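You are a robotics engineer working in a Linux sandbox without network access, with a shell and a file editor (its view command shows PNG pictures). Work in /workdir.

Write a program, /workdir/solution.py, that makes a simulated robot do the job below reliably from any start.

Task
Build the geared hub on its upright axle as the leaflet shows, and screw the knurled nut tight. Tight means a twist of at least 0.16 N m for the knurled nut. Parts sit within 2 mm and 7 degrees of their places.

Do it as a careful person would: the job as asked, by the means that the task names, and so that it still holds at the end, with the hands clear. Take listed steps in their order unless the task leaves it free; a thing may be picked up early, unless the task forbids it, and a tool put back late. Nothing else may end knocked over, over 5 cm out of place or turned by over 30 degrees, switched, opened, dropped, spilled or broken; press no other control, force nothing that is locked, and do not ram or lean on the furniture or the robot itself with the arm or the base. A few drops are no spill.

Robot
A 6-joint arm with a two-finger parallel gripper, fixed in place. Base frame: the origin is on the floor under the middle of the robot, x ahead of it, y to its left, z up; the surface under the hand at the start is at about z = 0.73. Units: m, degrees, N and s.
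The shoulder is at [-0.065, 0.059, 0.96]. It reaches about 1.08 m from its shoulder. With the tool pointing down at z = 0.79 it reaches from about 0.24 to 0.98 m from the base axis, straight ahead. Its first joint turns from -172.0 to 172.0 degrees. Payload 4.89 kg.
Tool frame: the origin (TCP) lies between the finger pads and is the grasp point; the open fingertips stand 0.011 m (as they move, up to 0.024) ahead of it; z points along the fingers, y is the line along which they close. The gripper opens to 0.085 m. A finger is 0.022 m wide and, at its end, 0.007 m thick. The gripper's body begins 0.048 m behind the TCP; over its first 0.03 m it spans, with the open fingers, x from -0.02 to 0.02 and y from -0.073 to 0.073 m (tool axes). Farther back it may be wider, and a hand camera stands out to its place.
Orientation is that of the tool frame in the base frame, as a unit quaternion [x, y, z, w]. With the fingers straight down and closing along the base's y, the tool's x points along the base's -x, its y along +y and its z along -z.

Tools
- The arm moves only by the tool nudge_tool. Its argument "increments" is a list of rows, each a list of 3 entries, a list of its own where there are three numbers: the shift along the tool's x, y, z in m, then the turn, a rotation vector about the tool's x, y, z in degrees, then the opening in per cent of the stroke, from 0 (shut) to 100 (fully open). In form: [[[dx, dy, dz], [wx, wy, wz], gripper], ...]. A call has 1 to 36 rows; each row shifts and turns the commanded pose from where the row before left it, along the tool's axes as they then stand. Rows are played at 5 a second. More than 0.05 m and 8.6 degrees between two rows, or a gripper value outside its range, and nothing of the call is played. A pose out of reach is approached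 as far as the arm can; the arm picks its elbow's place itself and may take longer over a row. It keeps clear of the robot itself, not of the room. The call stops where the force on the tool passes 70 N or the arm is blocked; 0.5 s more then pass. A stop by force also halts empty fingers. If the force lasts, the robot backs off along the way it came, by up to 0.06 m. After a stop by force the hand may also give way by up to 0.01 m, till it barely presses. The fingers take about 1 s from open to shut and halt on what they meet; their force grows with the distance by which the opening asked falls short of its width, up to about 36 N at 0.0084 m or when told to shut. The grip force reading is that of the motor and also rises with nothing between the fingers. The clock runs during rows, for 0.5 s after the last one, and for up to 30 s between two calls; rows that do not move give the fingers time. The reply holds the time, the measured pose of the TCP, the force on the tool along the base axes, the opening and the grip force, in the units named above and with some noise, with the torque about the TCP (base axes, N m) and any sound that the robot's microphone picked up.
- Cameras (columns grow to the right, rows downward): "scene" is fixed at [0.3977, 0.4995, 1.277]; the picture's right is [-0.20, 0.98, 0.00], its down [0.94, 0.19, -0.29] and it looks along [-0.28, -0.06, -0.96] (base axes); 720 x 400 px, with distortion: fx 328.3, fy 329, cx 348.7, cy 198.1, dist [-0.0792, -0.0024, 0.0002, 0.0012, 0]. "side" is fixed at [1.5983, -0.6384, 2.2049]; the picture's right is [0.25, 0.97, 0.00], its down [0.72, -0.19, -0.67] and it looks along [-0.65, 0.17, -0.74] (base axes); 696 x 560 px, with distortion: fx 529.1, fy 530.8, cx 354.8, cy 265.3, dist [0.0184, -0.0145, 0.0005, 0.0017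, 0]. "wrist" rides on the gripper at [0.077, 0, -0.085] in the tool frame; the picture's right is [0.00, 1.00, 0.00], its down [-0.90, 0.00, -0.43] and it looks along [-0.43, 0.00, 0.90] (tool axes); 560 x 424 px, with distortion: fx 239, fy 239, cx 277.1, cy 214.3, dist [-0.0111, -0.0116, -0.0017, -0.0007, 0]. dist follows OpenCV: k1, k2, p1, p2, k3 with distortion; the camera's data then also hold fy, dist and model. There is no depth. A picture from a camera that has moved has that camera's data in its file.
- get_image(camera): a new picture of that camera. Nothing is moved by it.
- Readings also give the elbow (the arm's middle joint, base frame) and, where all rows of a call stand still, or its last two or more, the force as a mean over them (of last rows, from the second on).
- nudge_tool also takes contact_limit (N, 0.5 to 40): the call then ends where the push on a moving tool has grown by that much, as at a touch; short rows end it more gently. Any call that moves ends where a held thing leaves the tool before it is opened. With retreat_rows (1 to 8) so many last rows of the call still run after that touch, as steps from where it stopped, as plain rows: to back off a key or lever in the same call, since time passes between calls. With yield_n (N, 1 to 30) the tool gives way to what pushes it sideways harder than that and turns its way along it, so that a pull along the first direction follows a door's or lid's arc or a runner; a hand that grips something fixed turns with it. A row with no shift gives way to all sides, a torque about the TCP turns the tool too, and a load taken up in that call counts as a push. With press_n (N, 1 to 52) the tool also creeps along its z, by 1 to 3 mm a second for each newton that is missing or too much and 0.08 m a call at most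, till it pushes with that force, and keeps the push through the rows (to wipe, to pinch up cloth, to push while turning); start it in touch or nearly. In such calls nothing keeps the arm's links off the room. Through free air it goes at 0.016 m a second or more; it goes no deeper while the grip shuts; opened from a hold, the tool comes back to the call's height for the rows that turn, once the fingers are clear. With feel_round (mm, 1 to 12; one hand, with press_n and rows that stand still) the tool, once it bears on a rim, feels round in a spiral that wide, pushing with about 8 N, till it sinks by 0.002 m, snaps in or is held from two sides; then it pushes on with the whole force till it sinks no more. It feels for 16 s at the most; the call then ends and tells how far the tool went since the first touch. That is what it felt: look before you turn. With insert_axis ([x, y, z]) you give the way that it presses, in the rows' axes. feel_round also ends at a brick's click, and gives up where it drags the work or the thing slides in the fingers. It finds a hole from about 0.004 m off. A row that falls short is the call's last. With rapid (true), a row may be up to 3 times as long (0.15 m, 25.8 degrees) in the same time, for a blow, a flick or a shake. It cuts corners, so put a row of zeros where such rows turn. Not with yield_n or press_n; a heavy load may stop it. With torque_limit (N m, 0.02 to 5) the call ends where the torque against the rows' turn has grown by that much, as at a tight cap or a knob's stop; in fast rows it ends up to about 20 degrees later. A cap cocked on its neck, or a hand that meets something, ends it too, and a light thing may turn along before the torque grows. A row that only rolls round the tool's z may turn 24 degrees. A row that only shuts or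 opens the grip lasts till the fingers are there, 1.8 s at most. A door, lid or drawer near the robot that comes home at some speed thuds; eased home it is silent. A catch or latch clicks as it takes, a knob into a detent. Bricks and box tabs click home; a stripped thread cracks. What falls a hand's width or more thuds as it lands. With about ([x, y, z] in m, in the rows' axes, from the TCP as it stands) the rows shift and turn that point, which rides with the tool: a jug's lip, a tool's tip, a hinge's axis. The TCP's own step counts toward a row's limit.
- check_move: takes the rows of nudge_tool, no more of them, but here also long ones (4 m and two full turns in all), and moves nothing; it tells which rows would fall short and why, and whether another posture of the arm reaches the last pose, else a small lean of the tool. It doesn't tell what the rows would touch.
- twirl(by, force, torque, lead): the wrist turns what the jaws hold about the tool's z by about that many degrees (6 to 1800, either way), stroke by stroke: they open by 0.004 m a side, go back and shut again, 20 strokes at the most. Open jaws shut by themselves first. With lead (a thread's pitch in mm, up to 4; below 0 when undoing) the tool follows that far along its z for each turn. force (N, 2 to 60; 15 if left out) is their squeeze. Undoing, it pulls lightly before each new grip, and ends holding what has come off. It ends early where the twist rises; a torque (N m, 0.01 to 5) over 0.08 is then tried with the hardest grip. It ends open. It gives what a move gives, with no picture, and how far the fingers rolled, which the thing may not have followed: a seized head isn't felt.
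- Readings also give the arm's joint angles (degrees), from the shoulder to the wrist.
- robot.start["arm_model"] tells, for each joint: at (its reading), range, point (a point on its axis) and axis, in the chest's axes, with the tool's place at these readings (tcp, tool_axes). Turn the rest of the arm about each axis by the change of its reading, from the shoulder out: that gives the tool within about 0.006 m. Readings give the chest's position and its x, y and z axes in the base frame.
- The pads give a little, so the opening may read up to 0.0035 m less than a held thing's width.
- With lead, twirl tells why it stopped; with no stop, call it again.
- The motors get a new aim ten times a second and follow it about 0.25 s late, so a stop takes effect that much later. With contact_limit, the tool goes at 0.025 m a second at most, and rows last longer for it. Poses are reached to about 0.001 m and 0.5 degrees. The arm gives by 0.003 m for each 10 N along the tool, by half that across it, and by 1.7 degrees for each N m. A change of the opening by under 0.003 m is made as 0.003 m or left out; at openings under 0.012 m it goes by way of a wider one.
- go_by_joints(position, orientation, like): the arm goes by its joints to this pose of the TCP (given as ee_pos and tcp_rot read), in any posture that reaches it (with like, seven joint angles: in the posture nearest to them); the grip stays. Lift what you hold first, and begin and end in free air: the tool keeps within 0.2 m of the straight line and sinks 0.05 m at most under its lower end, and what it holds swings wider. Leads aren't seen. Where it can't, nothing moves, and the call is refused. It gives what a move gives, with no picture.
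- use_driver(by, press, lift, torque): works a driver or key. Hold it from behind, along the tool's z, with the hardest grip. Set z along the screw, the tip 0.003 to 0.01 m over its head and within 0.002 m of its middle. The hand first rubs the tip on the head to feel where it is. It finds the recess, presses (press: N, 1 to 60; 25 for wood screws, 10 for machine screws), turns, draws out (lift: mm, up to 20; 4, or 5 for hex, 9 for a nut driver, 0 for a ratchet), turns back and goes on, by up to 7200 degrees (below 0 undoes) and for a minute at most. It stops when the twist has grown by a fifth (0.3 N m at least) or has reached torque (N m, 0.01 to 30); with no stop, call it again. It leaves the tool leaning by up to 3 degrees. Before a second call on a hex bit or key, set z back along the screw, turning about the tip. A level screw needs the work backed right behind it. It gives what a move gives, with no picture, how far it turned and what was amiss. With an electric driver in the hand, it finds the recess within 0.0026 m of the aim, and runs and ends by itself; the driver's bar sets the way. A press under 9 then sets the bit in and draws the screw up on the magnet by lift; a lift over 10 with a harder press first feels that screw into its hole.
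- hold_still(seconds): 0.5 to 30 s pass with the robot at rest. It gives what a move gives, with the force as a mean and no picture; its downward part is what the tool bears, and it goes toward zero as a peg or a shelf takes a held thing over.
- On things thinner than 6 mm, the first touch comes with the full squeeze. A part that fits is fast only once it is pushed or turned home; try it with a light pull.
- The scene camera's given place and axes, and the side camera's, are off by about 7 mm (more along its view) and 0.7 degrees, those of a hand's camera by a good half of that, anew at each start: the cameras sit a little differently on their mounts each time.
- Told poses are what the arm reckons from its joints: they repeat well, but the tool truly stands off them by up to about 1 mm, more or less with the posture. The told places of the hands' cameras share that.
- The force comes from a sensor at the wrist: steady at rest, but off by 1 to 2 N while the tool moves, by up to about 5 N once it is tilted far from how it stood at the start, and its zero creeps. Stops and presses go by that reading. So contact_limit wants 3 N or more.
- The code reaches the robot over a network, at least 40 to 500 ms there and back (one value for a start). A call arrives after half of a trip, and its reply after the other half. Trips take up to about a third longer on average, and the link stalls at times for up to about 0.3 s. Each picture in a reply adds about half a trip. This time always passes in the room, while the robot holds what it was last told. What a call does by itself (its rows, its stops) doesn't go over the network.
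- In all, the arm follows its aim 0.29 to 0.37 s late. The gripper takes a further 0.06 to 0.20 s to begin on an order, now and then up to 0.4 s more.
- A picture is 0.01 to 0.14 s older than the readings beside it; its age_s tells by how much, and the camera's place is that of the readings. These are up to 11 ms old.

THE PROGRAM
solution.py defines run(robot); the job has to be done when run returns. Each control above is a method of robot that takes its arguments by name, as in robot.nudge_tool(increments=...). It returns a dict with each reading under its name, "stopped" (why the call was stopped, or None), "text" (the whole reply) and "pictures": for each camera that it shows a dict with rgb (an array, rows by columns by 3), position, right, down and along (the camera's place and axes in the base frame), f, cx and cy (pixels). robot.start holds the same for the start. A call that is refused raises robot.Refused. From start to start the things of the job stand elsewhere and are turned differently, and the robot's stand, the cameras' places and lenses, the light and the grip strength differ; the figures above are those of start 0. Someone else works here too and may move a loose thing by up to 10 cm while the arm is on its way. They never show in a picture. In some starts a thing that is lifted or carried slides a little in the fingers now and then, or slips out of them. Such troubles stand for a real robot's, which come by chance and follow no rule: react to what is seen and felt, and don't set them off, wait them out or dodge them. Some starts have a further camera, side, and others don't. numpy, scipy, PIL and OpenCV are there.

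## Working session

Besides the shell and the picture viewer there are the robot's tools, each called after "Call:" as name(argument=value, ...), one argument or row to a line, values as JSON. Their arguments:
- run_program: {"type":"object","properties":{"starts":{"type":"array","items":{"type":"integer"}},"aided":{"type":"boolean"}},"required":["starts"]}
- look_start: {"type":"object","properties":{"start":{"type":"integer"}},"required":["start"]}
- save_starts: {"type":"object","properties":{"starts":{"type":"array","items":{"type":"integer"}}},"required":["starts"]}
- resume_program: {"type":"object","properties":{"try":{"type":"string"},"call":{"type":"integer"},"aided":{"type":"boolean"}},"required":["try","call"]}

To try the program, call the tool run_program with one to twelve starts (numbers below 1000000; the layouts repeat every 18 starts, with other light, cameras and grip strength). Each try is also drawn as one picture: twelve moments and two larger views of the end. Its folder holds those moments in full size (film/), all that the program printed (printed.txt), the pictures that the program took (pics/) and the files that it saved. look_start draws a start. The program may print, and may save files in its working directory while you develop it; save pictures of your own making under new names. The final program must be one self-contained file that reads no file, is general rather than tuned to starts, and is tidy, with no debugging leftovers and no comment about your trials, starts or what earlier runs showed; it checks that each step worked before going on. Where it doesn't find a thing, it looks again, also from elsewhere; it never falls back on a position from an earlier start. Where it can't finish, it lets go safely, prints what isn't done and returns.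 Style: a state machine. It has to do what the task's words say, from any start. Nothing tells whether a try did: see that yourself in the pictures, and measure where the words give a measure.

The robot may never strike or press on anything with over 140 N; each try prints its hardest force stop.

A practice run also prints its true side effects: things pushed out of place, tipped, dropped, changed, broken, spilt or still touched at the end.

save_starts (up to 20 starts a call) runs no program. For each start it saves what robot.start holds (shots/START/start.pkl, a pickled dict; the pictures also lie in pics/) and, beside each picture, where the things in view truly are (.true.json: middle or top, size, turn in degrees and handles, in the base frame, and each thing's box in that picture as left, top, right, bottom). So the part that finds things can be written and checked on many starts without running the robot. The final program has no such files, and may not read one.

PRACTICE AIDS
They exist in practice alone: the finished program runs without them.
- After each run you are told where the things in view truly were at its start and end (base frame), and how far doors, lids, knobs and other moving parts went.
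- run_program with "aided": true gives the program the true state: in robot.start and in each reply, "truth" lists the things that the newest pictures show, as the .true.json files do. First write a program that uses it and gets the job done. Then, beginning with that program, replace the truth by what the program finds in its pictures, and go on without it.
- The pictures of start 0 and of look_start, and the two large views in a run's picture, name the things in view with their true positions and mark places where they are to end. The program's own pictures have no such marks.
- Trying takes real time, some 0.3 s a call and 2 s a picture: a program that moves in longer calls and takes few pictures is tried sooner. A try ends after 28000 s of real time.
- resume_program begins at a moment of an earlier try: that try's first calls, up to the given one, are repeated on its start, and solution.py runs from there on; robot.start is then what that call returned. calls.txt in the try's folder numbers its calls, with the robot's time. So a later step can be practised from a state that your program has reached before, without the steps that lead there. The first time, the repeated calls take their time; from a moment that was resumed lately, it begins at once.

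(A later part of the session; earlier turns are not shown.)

Call:
run_program(
  starts=[5009,5010,5011,5012,5013,5014,5015,5016],
  aided=false,
)

```text
start 5009: the program ran to its end; ended at 1376 s after 892 calls; force stops 0; side effects: none; picture: runs/041_start5009/film.png
truly, at the start (base frame, m): red bearing middle [0.075, 0.595, 0.753], turned 0.0 degrees; planet cage middle [-0.018, 0.53, 0.747], turned 107.0 degrees; planet gear middle [0.417, 0.562, 0.747], turned 96.0 degrees; planet gear middle [0.309, 0.525, 0.735], turned -60.0 degrees; planet pin middle [0.43, 0.585, 0.754], turned 0.0 degrees; planet gear middle [0.268, 0.786, 0.747], turned 105.0 degrees; planet pin middle [0.48, 0.585, 0.754], turned 0.0 degrees; planet gear middle [0.592, 0.632, 0.747], turned 52.0 degrees; cage plate middle [0.075, 0.685, 0.753], turned 0.0 degrees; gear ring middle [-0.209, 0.701, 0.75], turned 177.0 degrees; cross clutch middle [0.075, 0.78, 0.753], turned 0.0 degrees; hub shell middle [-0.068, 0.732, 0.769], turned -63.0 degrees; blue bearing middle [0.346, 0.827, 0.746], turned -22.0 degrees; dust cover middle [0.405, 0.74, 0.753], turned 0.0 degrees; axle sleeve middle [0.578, 0.582, 0.746], turned 138.0 degrees; knurled nut middle [0.214, 0.593, 0.747], turned -142.0 degrees
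truly, at the end (base frame, m): red bearing middle [0.205, 0.71, 0.771], turned 0.0 degrees; planet cage middle [0.205, 0.71, 0.782], turned 95.0 degrees; cage plate middle [0.205, 0.71, 0.802], turned 5.0 degrees; gear ring middle [0.205, 0.71, 0.791], turned -176.0 degrees; cross clutch middle [0.206, 0.71, 0.809], turned 0.0 degrees; hub shell middle [0.205, 0.71, 0.799], turned -78.0 degrees; blue bearing middle [0.205, 0.71, 0.826], turned -24.0 degrees; dust cover middle [0.205, 0.71, 0.832], turned -7.0 degrees; axle sleeve middle [0.205, 0.71, 0.84], turned 126.0 degrees; knurled nut middle [0.205, 0.71, 0.849], turned -126.0 degrees; hub axle middle [0.205, 0.71, 0.799], turned 0.0 degrees; hub gear parts board middle [0.205, 0.69, 0.741], turned 0.0 degrees; hub gear leaflet middle [0.3, 0.975, 0.863], turned -2.0 degrees
The red bearing is in place.
The planet cage is in place.
The planet pin is in place.
The planet pin is in place.
The planet pin is in place.
The planet pin slipped out of the fingers.
The planet pin is in place.
The planet gear is in place.
The planet gear is in place.
The planet gear is in place.
The planet gear is in place.
The cage plate is in place.
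The gear ring is in place.
The cross clutch is in place.
The hub shell is in place.
The blue bearing is in place.
The dust cover is in place.
The axle sleeve is in place.
The knurled nut is in place.
The hub is built and its nut is tight.

start 5010: the program ran to its end; ended at 1371 s after 810 calls; force stops 0; side effects: none; picture: runs/041_start5010/film.png
truly, at the start (base frame, m): red bearing middle [0.125, 0.545, 0.753], turned 0.0 degrees; planet cage middle [-0.049, 0.597, 0.749], turned 45.0 degrees; planet gear middle [0.484, 0.754, 0.747], turned -56.0 degrees; planet gear middle [0.486, 0.61, 0.747], turned -77.0 degrees; planet gear middle [0.268, 0.486, 0.747], turned 118.0 degrees; planet gear middle [0.63, 0.65, 0.747], turned -180.0 degrees; cage plate middle [0.125, 0.635, 0.753], turned 0.0 degrees; gear ring middle [0.091, 0.477, 0.752], turned 98.0 degrees; cross clutch middle [0.125, 0.73, 0.753], turned 0.0 degrees; hub shell middle [-0.12, 0.743, 0.769], turned -178.0 degrees; blue bearing middle [0.366, 0.474, 0.74], turned 65.0 degrees; dust cover middle [0.455, 0.69, 0.753], turned 0.0 degrees; axle sleeve middle [0.577, 0.756, 0.746], turned 92.0 degrees; knurled nut middle [0.304, 0.76, 0.747], turned -61.0 degrees; hub gear parts board middle [0.255, 0.64, 0.741], turned 0.0 degrees; hub axle middle [0.255, 0.66, 0.799], turned 0.0 degrees
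truly, at the end (base frame, m): red bearing middle [0.255, 0.66, 0.771], turned 0.0 degrees; planet cage middle [0.255, 0.66, 0.782], turned 89.0 degrees; cage plate middle [0.256, 0.66, 0.802], turned 0.0 degrees; gear ring middle [0.256, 0.66, 0.791], turned 105.0 degrees; cross clutch middle [0.256, 0.66, 0.809], turned -1.0 degrees; hub shell middle [0.256, 0.66, 0.799], turned 178.0 degrees; blue bearing middle [0.255, 0.66, 0.826], turned 65.0 degrees; dust cover middle [0.255, 0.66, 0.832], turned -6.0 degrees; axle sleeve middle [0.256, 0.66, 0.84], turned 49.0 degrees; knurled nut middle [0.255, 0.66, 0.849], turned -45.0 degrees; hub axle middle [0.255, 0.66, 0.799], turned 0.0 degrees; hub gear parts board middle [0.255, 0.64, 0.741], turned 0.0 degrees; hub gear leaflet middle [0.2, 0.951, 0.863], turned -11.0 degrees
The red bearing is in place.
The planet cage is in place.
The planet pin is in place.
The planet pin is in place.
The planet pin is in place.
The planet pin is in place.
The planet gear is in place.
The planet gear is in place.
The planet gear is in place.
The planet gear is in place.
The cage plate is in place.
The gear ring is in place.
The cross clutch is in place.
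The hub shell is in place.
The blue bearing is in place.
The dust cover is in place.
The axle sleeve is in place.
The knurled nut is in place.
The hub is built and its nut is tight.

start 5011: the program ran to its end; ended at 1156 s after 729 calls; force stops 0; side effects: none; picture: runs/041_start5011/film.png
truly, at the start (base frame, m): red bearing middle [0.125, 0.545, 0.753], turned 0.0 degrees; planet cage middle [0.032, 0.581, 0.749], turned 136.0 degrees; planet gear middle [0.342, 0.503, 0.747], turned -17.0 degrees; planet gear middle [0.371, 0.774, 0.747], turned 17.0 degrees; planet gear middle [0.396, 0.731, 0.747], turned 127.0 degrees; planet gear middle [0.583, 0.554, 0.747], turned -68.0 degrees; cage plate middle [0.125, 0.635, 0.753], turned 0.0 degrees; gear ring middle [0.27, 0.511, 0.754], turned -151.0 degrees; cross clutch middle [0.125, 0.73, 0.753], turned 0.0 degrees; hub shell middle [-0.084, 0.645, 0.769], turned 146.0 degrees; blue bearing middle [0.432, 0.622, 0.746], turned -87.0 degrees; dust cover middle [0.455, 0.69, 0.753], turned 0.0 degrees; axle sleeve middle [0.61, 0.712, 0.746], turned -69.0 degrees; knurled nut middle [0.459, 0.495, 0.747], turned -6.0 degrees; blue nipple driver middle [-0.24, 0.658, 0.796], turned 0.0 degrees; plug rack middle [-0.28, 0.535, 0.741], turned 0.0 degrees
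truly, at the end (base frame, m): red bearing middle [0.255, 0.66, 0.771], turned 0.0 degrees; planet cage middle [0.255, 0.66, 0.782], turned 179.0 degrees; planet gear middle [0.272, 0.659, 0.794], turned -147.0 degrees; planet gear middle [0.239, 0.66, 0.794], turned -170.0 degrees; cage plate middle [0.256, 0.66, 0.802], turned -1.0 degrees; gear ring middle [0.255, 0.66, 0.791], turned -151.0 degrees; cross clutch middle [0.256, 0.66, 0.809], turned -2.0 degrees; hub shell middle [0.255, 0.66, 0.799], turned 153.0 degrees; blue bearing middle [0.255, 0.66, 0.826], turned -90.0 degrees; dust cover middle [0.255, 0.66, 0.832], turned -9.0 degrees; axle sleeve middle [0.255, 0.66, 0.84], turned -159.0 degrees; knurled nut middle [0.255, 0.66, 0.849], turned 11.0 degrees; hub axle middle [0.255, 0.66, 0.799], turned 0.0 degrees; hub gear parts board middle [0.255, 0.64, 0.741], turned 0.0 degrees; hub gear leaflet middle [0.166, 0.941, 0.863], turned -2.0 degrees
The red bearing is in place.
The planet cage is in place.
The planet pin is in place.
The planet pin is in place.
The planet pin is in place.
The planet pin is in place.
The planet gear is in place.
The planet gear is in place.
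The planet gear is in place.
The planet gear is in place.
The cage plate is in place.
The gear ring is in place.
The cross clutch is in place.
The hub shell is in place.
The blue bearing is in place.
The dust cover is in place.
The axle sleeve is in place.
The knurled nut is in place.
The hub is built and its nut is tight.

start 5012: the program ran to its end; ended at 1343 s after 839 calls; force stops 0; side effects: none; picture: runs/041_start5012/film.png
truly, at the start (base frame, m): red bearing middle [0.025, 0.645, 0.753], turned 0.0 degrees; planet cage middle [-0.218, 0.694, 0.749], turned 108.0 degrees; planet gear middle [0.279, 0.593, 0.747], turned 123.0 degrees; planet gear middle [0.316, 0.569, 0.738], turned 178.0 degrees; planet gear middle [0.277, 0.787, 0.747], turned 73.0 degrees; planet gear middle [0.463, 0.662, 0.747], turned -92.0 degrees; cage plate middle [0.025, 0.735, 0.753], turned 0.0 degrees; gear ring middle [-0.084, 0.679, 0.754], turned -143.0 degrees; cross clutch middle [0.025, 0.83, 0.753], turned 0.0 degrees; hub shell middle [-0.097, 0.84, 0.769], turned 124.0 degrees; blue bearing middle [0.126, 0.856, 0.746], turned -76.0 degrees; dust cover middle [0.355, 0.79, 0.753], turned 0.0 degrees; axle sleeve middle [0.501, 0.838, 0.746], turned 129.0 degrees; knurled nut middle [0.286, 0.673, 0.747], turned -89.0 degrees; hub axle middle [0.155, 0.76, 0.799], turned 0.0 degrees; hub gear parts board middle [0.155, 0.74, 0.741], turned 0.0 degrees
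truly, at the end (base frame, m): red bearing middle [0.155, 0.76, 0.771], turned 0.0 degrees; planet cage middle [0.155, 0.76, 0.782], turned 89.0 degrees; cage plate middle [0.155, 0.76, 0.802], turned -1.0 degrees; gear ring middle [0.155, 0.76, 0.791], turned -143.0 degrees; cross clutch middle [0.155, 0.76, 0.809], turned -1.0 degrees; hub shell middle [0.155, 0.76, 0.799], turned 127.0 degrees; blue bearing middle [0.155, 0.76, 0.826], turned -63.0 degrees; dust cover middle [0.155, 0.76, 0.832], turned -6.0 degrees; axle sleeve middle [0.156, 0.76, 0.84], turned -34.0 degrees; knurled nut middle [0.155, 0.76, 0.849], turned -70.0 degrees; hub axle middle [0.155, 0.76, 0.799], turned 0.0 degrees; hub gear parts board middle [0.155, 0.74, 0.741], turned 0.0 degrees; hub gear leaflet middle [0.224, 1.03, 0.863], turned 2.0 degrees
The red bearing is in place.
The planet cage is in place.
The planet pin is in place.
The planet pin is in place.
The planet pin is in place.
The planet pin is in place.
The planet gear is in place.
The planet gear is in place.
The planet gear is in place.
The planet gear slipped out of the fingers.
The planet gear is in place.
The cage plate is in place.
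The gear ring is in place.
The cross clutch is in place.
The hub shell is in place.
The blue bearing is in place.
The dust cover is in place.
The axle sleeve is in place.
The knurled nut is in place.
The hub is built and its nut is tight.

start 5013: the program ran to its end; ended at 1362 s after 837 calls; force stops 0; side effects: none; picture: runs/041_start5013/film.png
truly, at the start (base frame, m): red bearing middle [0.438, 0.474, 0.753], turned -45.0 degrees; planet cage middle [0.363, 0.498, 0.749], turned -140.0 degrees; planet gear middle [0.721, 0.539, 0.747], turned -153.0 degrees; planet gear middle [0.769, 0.445, 0.747], turned -152.0 degrees; planet gear middle [0.478, 0.338, 0.738], turned 135.0 degrees; planet gear middle [0.786, 0.13, 0.747], turned 91.0 degrees; cage plate middle [0.502, 0.537, 0.753], turned -45.0 degrees; gear ring middle [0.404, 0.407, 0.75], turned -73.0 degrees; cross clutch middle [0.569, 0.605, 0.753], turned -45.0 degrees; hub shell middle [0.399, 0.762, 0.769], turned -135.0 degrees; blue bearing middle [0.838, 0.38, 0.746], turned 6.0 degrees; dust cover middle [0.774, 0.343, 0.753], turned -45.0 degrees; axle sleeve middle [0.809, 0.157, 0.746], turned -115.0 degrees; knurled nut middle [0.672, 0.273, 0.747], turned -50.0 degrees; rim plug middle [0.17, 0.702, 0.752], turned -45.0 degrees; rim plug middle [0.196, 0.728, 0.752], turned -45.0 degrees
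truly, at the end (base frame, m): red bearing middle [0.612, 0.463, 0.771], turned -45.0 degrees; planet cage middle [0.612, 0.463, 0.782], turned -135.0 degrees; planet gear middle [0.623, 0.475, 0.794], turned -78.0 degrees; cage plate middle [0.612, 0.464, 0.802], turned -46.0 degrees; gear ring middle [0.612, 0.463, 0.791], turned -83.0 degrees; cross clutch middle [0.612, 0.463, 0.809], turned -45.0 degrees; hub shell middle [0.612, 0.463, 0.799], turned -123.0 degrees; blue bearing middle [0.612, 0.463, 0.826], turned 4.0 degrees; dust cover middle [0.612, 0.463, 0.832], turned -50.0 degrees; axle sleeve middle [0.612, 0.463, 0.84], turned -125.0 degrees; knurled nut middle [0.612, 0.463, 0.849], turned -34.0 degrees; hub axle middle [0.612, 0.463, 0.799], turned -45.0 degrees; hub gear parts board middle [0.598, 0.449, 0.741], turned -45.0 degrees; hub gear leaflet middle [0.812, 0.674, 0.863], turned -48.0 degrees
The red bearing is in place.
The planet cage is in place.
The planet pin is in place.
The planet pin is in place.
The planet pin is in place.
The planet pin is in place.
The planet gear is in place.
The planet gear is in place.
The planet gear is in place.
The planet gear is in place.
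The cage plate is in place.
The gear ring is in place.
The cross clutch is in place.
The hub shell is in place.
The blue bearing is in place.
The dust cover is in place.
The axle sleeve is in place.
The knurled nut is in place.
The hub is built and its nut is tight.

start 5014: the program ran to its end; ended at 1431 s after 802 calls; force stops 0; side effects: none; picture: runs/041_start5014/film.png
truly, at the start (base frame, m): red bearing middle [0.125, 0.495, 0.753], turned 0.0 degrees; planet cage middle [-0.005, 0.704, 0.749], turned 152.0 degrees; planet gear middle [0.53, 0.423, 0.735], turned 148.0 degrees; planet gear middle [0.375, 0.587, 0.747], turned 123.0 degrees; planet gear middle [0.266, 0.444, 0.747], turned -91.0 degrees; planet gear middle [0.597, 0.613, 0.747], turned -167.0 degrees; cage plate middle [0.125, 0.585, 0.753], turned 0.0 degrees; gear ring middle [-0.064, 0.462, 0.754], turned -77.0 degrees; cross clutch middle [0.125, 0.68, 0.753], turned 0.0 degrees; hub shell middle [-0.138, 0.598, 0.769], turned -116.0 degrees; blue bearing middle [0.611, 0.428, 0.741], turned 166.0 degrees; dust cover middle [0.455, 0.64, 0.753], turned 0.0 degrees; axle sleeve middle [0.535, 0.724, 0.746], turned 5.0 degrees; knurled nut middle [0.193, 0.724, 0.747], turned 176.0 degrees; hub gear parts board middle [0.255, 0.59, 0.741], turned 0.0 degrees; hub axle middle [0.255, 0.61, 0.799], turned 0.0 degrees
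truly, at the end (base frame, m): red bearing middle [0.255, 0.61, 0.771], turned 0.0 degrees; planet cage middle [0.256, 0.61, 0.782], turned 177.0 degrees; planet gear middle [0.271, 0.61, 0.794], turned -81.0 degrees; cage plate middle [0.255, 0.61, 0.802], turned 90.0 degrees; cross clutch middle [0.255, 0.61, 0.809], turned -1.0 degrees; hub shell middle [0.255, 0.61, 0.799], turned -103.0 degrees; blue bearing middle [0.255, 0.61, 0.826], turned 169.0 degrees; dust cover middle [0.255, 0.61, 0.832], turned -7.0 degrees; axle sleeve middle [0.255, 0.61, 0.84], turned -82.0 degrees; knurled nut middle [0.255, 0.61, 0.849], turned -169.0 degrees; hub axle middle [0.255, 0.61, 0.799], turned 0.0 degrees; hub gear parts board middle [0.255, 0.59, 0.741], turned 0.0 degrees; hub gear leaflet middle [0.221, 0.902, 0.863], turned 4.0 degrees
The red bearing is in place.
The planet cage is in place.
The planet pin is in place.
The planet pin is in place.
The planet pin is in place.
The planet pin is in place.
The planet gear is in place.
The planet gear is in place.
The planet gear is in place.
The planet gear is in place.
The cage plate slipped out of the fingers.
The cage plate is in place.
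The gear ring is in place.
The cross clutch is in place.
The hub shell is in place.
The blue bearing is in place.
The dust cover is in place.
The axle sleeve is in place.
The knurled nut is in place.
The hub is built and its nut is tight.

start 5015: the program ran to its end; ended at 1381 s after 882 calls; force stops 0; side effects: none; picture: runs/041_start5015/film.png
truly, at the start (base frame, m): red bearing middle [0.075, 0.545, 0.753], turned 0.0 degrees; planet cage middle [0.232, 0.515, 0.749], turned -15.0 degrees; planet gear middle [0.055, 0.59, 0.747], turned -76.0 degrees; planet pin middle [0.38, 0.535, 0.754], turned 0.0 degrees; planet gear middle [0.173, 0.763, 0.747], turned 58.0 degrees; planet pin middle [0.43, 0.535, 0.754], turned 0.0 degrees; planet gear middle [0.524, 0.464, 0.735], turned 151.0 degrees; planet pin middle [0.48, 0.535, 0.754], turned 0.0 degrees; planet gear middle [0.561, 0.616, 0.747], turned 136.0 degrees; cage plate middle [0.075, 0.635, 0.753], turned 0.0 degrees; gear ring middle [-0.109, 0.775, 0.754], turned -48.0 degrees; cross clutch middle [0.075, 0.73, 0.753], turned 0.0 degrees; hub shell middle [-0.139, 0.613, 0.769], turned 92.0 degrees; blue bearing middle [0.281, 0.783, 0.746], turned 30.0 degrees; dust cover middle [0.405, 0.69, 0.753], turned 0.0 degrees; axle sleeve middle [0.563, 0.693, 0.746], turned -174.0 degrees
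truly, at the end (base frame, m): red bearing middle [0.205, 0.66, 0.771], turned 0.0 degrees; planet cage middle [0.205, 0.66, 0.782], turned -1.0 degrees; planet gear middle [0.206, 0.676, 0.794], turned 99.0 degrees; planet gear middle [0.222, 0.66, 0.794], turned 168.0 degrees; cage plate middle [0.205, 0.66, 0.802], turned -1.0 degrees; gear ring middle [0.205, 0.66, 0.791], turned -46.0 degrees; cross clutch middle [0.205, 0.66, 0.809], turned -1.0 degrees; hub shell middle [0.205, 0.66, 0.799], turned 75.0 degrees; blue bearing middle [0.206, 0.66, 0.826], turned 27.0 degrees; dust cover middle [0.205, 0.66, 0.832], turned -5.0 degrees; axle sleeve middle [0.205, 0.66, 0.84], turned 130.0 degrees; knurled nut middle [0.205, 0.66, 0.849], turned 78.0 degrees; hub axle middle [0.205, 0.66, 0.799], turned 0.0 degrees; hub gear parts board middle [0.205, 0.64, 0.741], turned 0.0 degrees; hub gear leaflet middle [0.256, 0.916, 0.863], turned -2.0 degrees
The red bearing is in place.
The planet cage is in place.
The planet pin slipped out of the fingers.
The planet pin is in place.
The planet pin is in place.
The planet pin is in place.
The planet pin is in place.
The planet gear is in place.
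The planet gear is in place.
The planet gear is in place.
The planet gear is in place.
The cage plate is in place.
The gear ring is in place.
The cross clutch is in place.
The hub shell is in place.
The blue bearing is in place.
The dust cover is in place.
The axle sleeve is in place.
The knurled nut is in place.
The hub is built and its nut is tight.

start 5016: the program ran to its end; ended at 1338 s after 822 calls; force stops 0; side effects: none; picture: runs/041_start5016/film.png
truly, at the start (base frame, m): red bearing middle [0.125, 0.545, 0.753], turned 0.0 degrees; planet cage middle [-0.094, 0.583, 0.749], turned 150.0 degrees; planet pin middle [0.38, 0.535, 0.754], turned 0.0 degrees; planet gear middle [0.082, 0.498, 0.747], turned -165.0 degrees; planet pin middle [0.43, 0.535, 0.754], turned 0.0 degrees; planet gear middle [0.241, 0.791, 0.747], turned 65.0 degrees; planet pin middle [0.48, 0.535, 0.754], turned 0.0 degrees; planet gear middle [0.52, 0.48, 0.738], turned -1.0 degrees; planet pin middle [0.53, 0.535, 0.754], turned 0.0 degrees; planet gear middle [0.518, 0.677, 0.747], turned -31.0 degrees; cage plate middle [0.125, 0.635, 0.753], turned 0.0 degrees; gear ring middle [-0.002, 0.557, 0.754], turned -88.0 degrees; cross clutch middle [0.125, 0.73, 0.753], turned 0.0 degrees; hub shell middle [-0.102, 0.701, 0.769], turned -157.0 degrees; blue bearing middle [0.218, 0.497, 0.746], turned 71.0 degrees; dust cover middle [0.455, 0.69, 0.753], turned 0.0 degrees
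truly, at the end (base frame, m): red bearing middle [0.255, 0.66, 0.771], turned 0.0 degrees; planet cage middle [0.255, 0.66, 0.782], turned 179.0 degrees; planet gear middle [0.271, 0.66, 0.794], turned -78.0 degrees; planet gear middle [0.255, 0.644, 0.794], turned 55.0 degrees; planet gear middle [0.255, 0.676, 0.794], turned 146.0 degrees; cage plate middle [0.255, 0.66, 0.802], turned 0.0 degrees; gear ring middle [0.255, 0.66, 0.791], turned -83.0 degrees; cross clutch middle [0.255, 0.66, 0.809], turned -1.0 degrees; hub shell middle [0.255, 0.66, 0.799], turned -158.0 degrees; blue bearing middle [0.255, 0.66, 0.826], turned 69.0 degrees; dust cover middle [0.255, 0.661, 0.832], turned -6.0 degrees; axle sleeve middle [0.255, 0.66, 0.84], turned 114.0 degrees; knurled nut middle [0.255, 0.66, 0.849], turned 70.0 degrees; hub axle middle [0.255, 0.66, 0.799], turned 0.0 degrees; hub gear parts board middle [0.255, 0.64, 0.741], turned 0.0 degrees; hub gear leaflet middle [0.273, 0.932, 0.863], turned -4.0 degrees
The red bearing is in place.
The planet cage is in place.
The planet pin is in place.
The planet pin is in place.
The planet pin is in place.
The planet pin is in place.
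The planet gear is in place.
The planet gear is in place.
The planet gear is in place.
The planet gear is in place.
The cage plate is in place.
The gear ring is in place.
The cross clutch is in place.
The hub shell is in place.
The blue bearing is in place.
The dust cover is in place.
The axle sleeve is in place.
The knurled nut is in place.
The hub is built and its nut is tight.
```

View /workdir/runs/041_start5014/film.png

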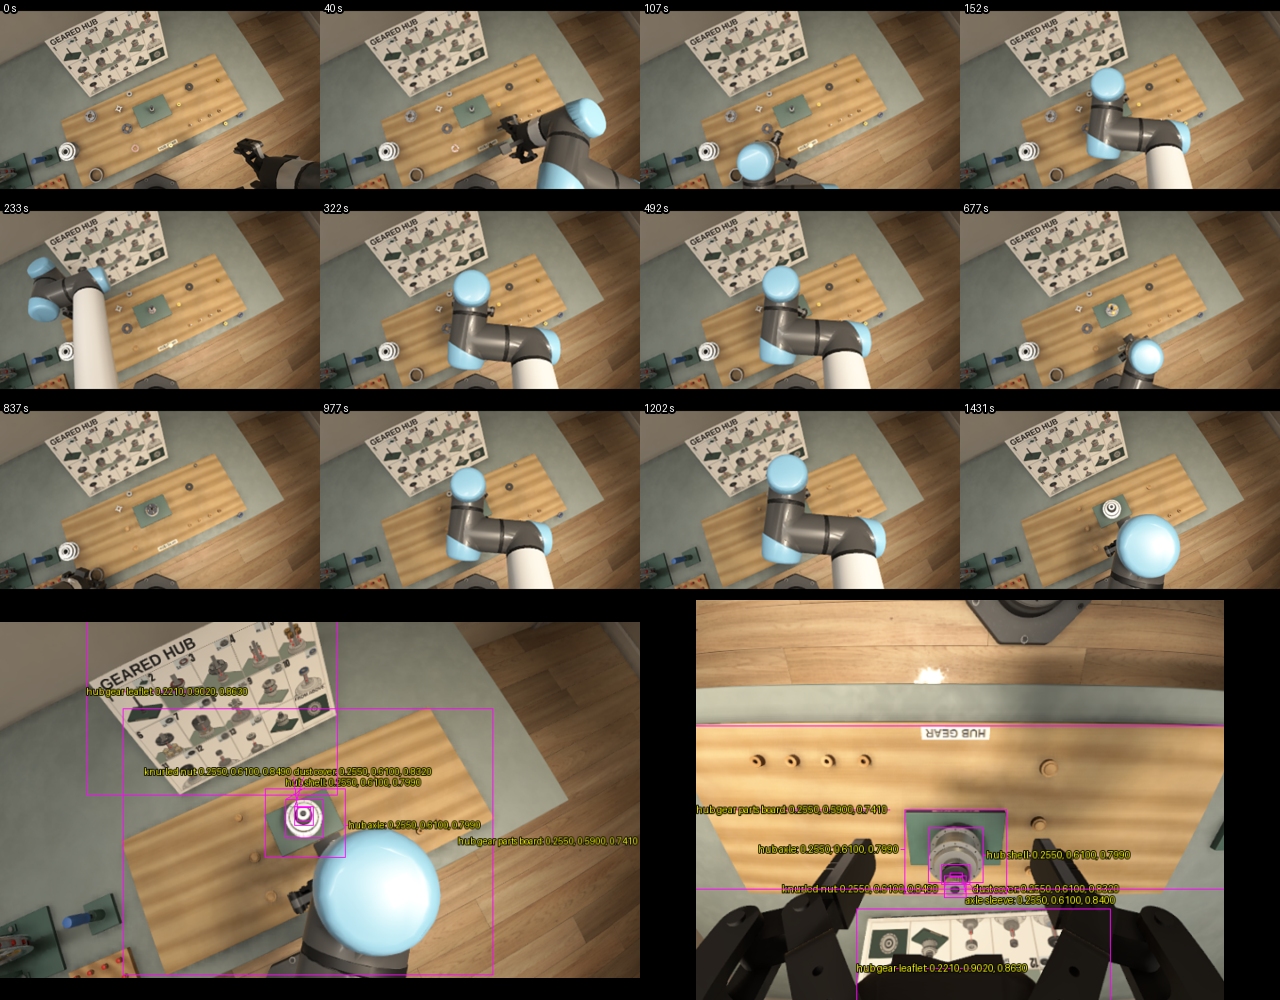

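```bash
cd /workdir && md5sum solution.py clean_v2.py && ls runs/041_start5014 runs/041_start5014/film && ls runs/041_start5014/pics | wc -l && tail -8 runs/041_start5014/calls.txt | cut -c1-260
```

```text
338d9844fda452c8f268859c0633daa1  solution.py
338d9844fda452c8f268859c0633daa1  clean_v2.py
runs/041_start5014:
calls.txt
film
film.png
pics
printed.txt
solution.py

runs/041_start5014/film:
00_0s.png
01_40s.png
02_107s.png
03_152s.png
04_233s.png
05_322s.png
06_492s.png
07_677s.png
08_837s.png
09_977s.png
10_1202s.png
11_1431s.png
300
795 1419.6 s nudge_tool
796 1422.3 s nudge_tool
797 1423.4 s nudge_tool
798 1423.8 s get_image
799 1427.3 s nudge_tool
800 1428.4 s nudge_tool
801 1428.7 s get_image
802 1431.2 s nudge_tool
```

```bash
cd /workdir && python - <<'E'
import cv2,glob,re,numpy as np
calls=[l.split() for l in open('runs/041_start5014/calls.txt') if 'get_image' in l]
fs=sorted(glob.glob('runs/041_start5014/pics/*wrist*.png'))
print(len(calls),len(fs),fs[:3])
off=len(fs)-len(calls)
sel=[(c[1],fs[i+off]) for i,c in enumerate(calls) if 0<=i+off<len(fs) and 790<float(c[1])<935]
print([s[0] for s in sel])
ims=[]
for t,f in sel[:16]:
    im=cv2.imread(f); h,w=im.shape[:2]; im=cv2.resize(im[h//2-120:h//2+120,w//2-120:w//2+120],(300,300)); cv2.putText(im,t,(3,15),0,.5,(0,0,255),1); ims.append(im)
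while len(ims)%4: ims.append(0*ims[0])
cv2.imwrite('t.png',np.vstack([np.hstack(ims[i:i+4]) for i in range(0,len(ims),4)]))
E
```

```text
147 148 ['runs/041_start5014/pics/000_wrist.png', 'runs/041_start5014/pics/004_wrist.png', 'runs/041_start5014/pics/008_wrist.png']
['797.3', '811.8', '828.4', '833.2', '838.2', '843.1', '848.9', '863.6', '881.5', '886.3', '890.8', '895.7', '901.4', '914.9', '931.9']
```

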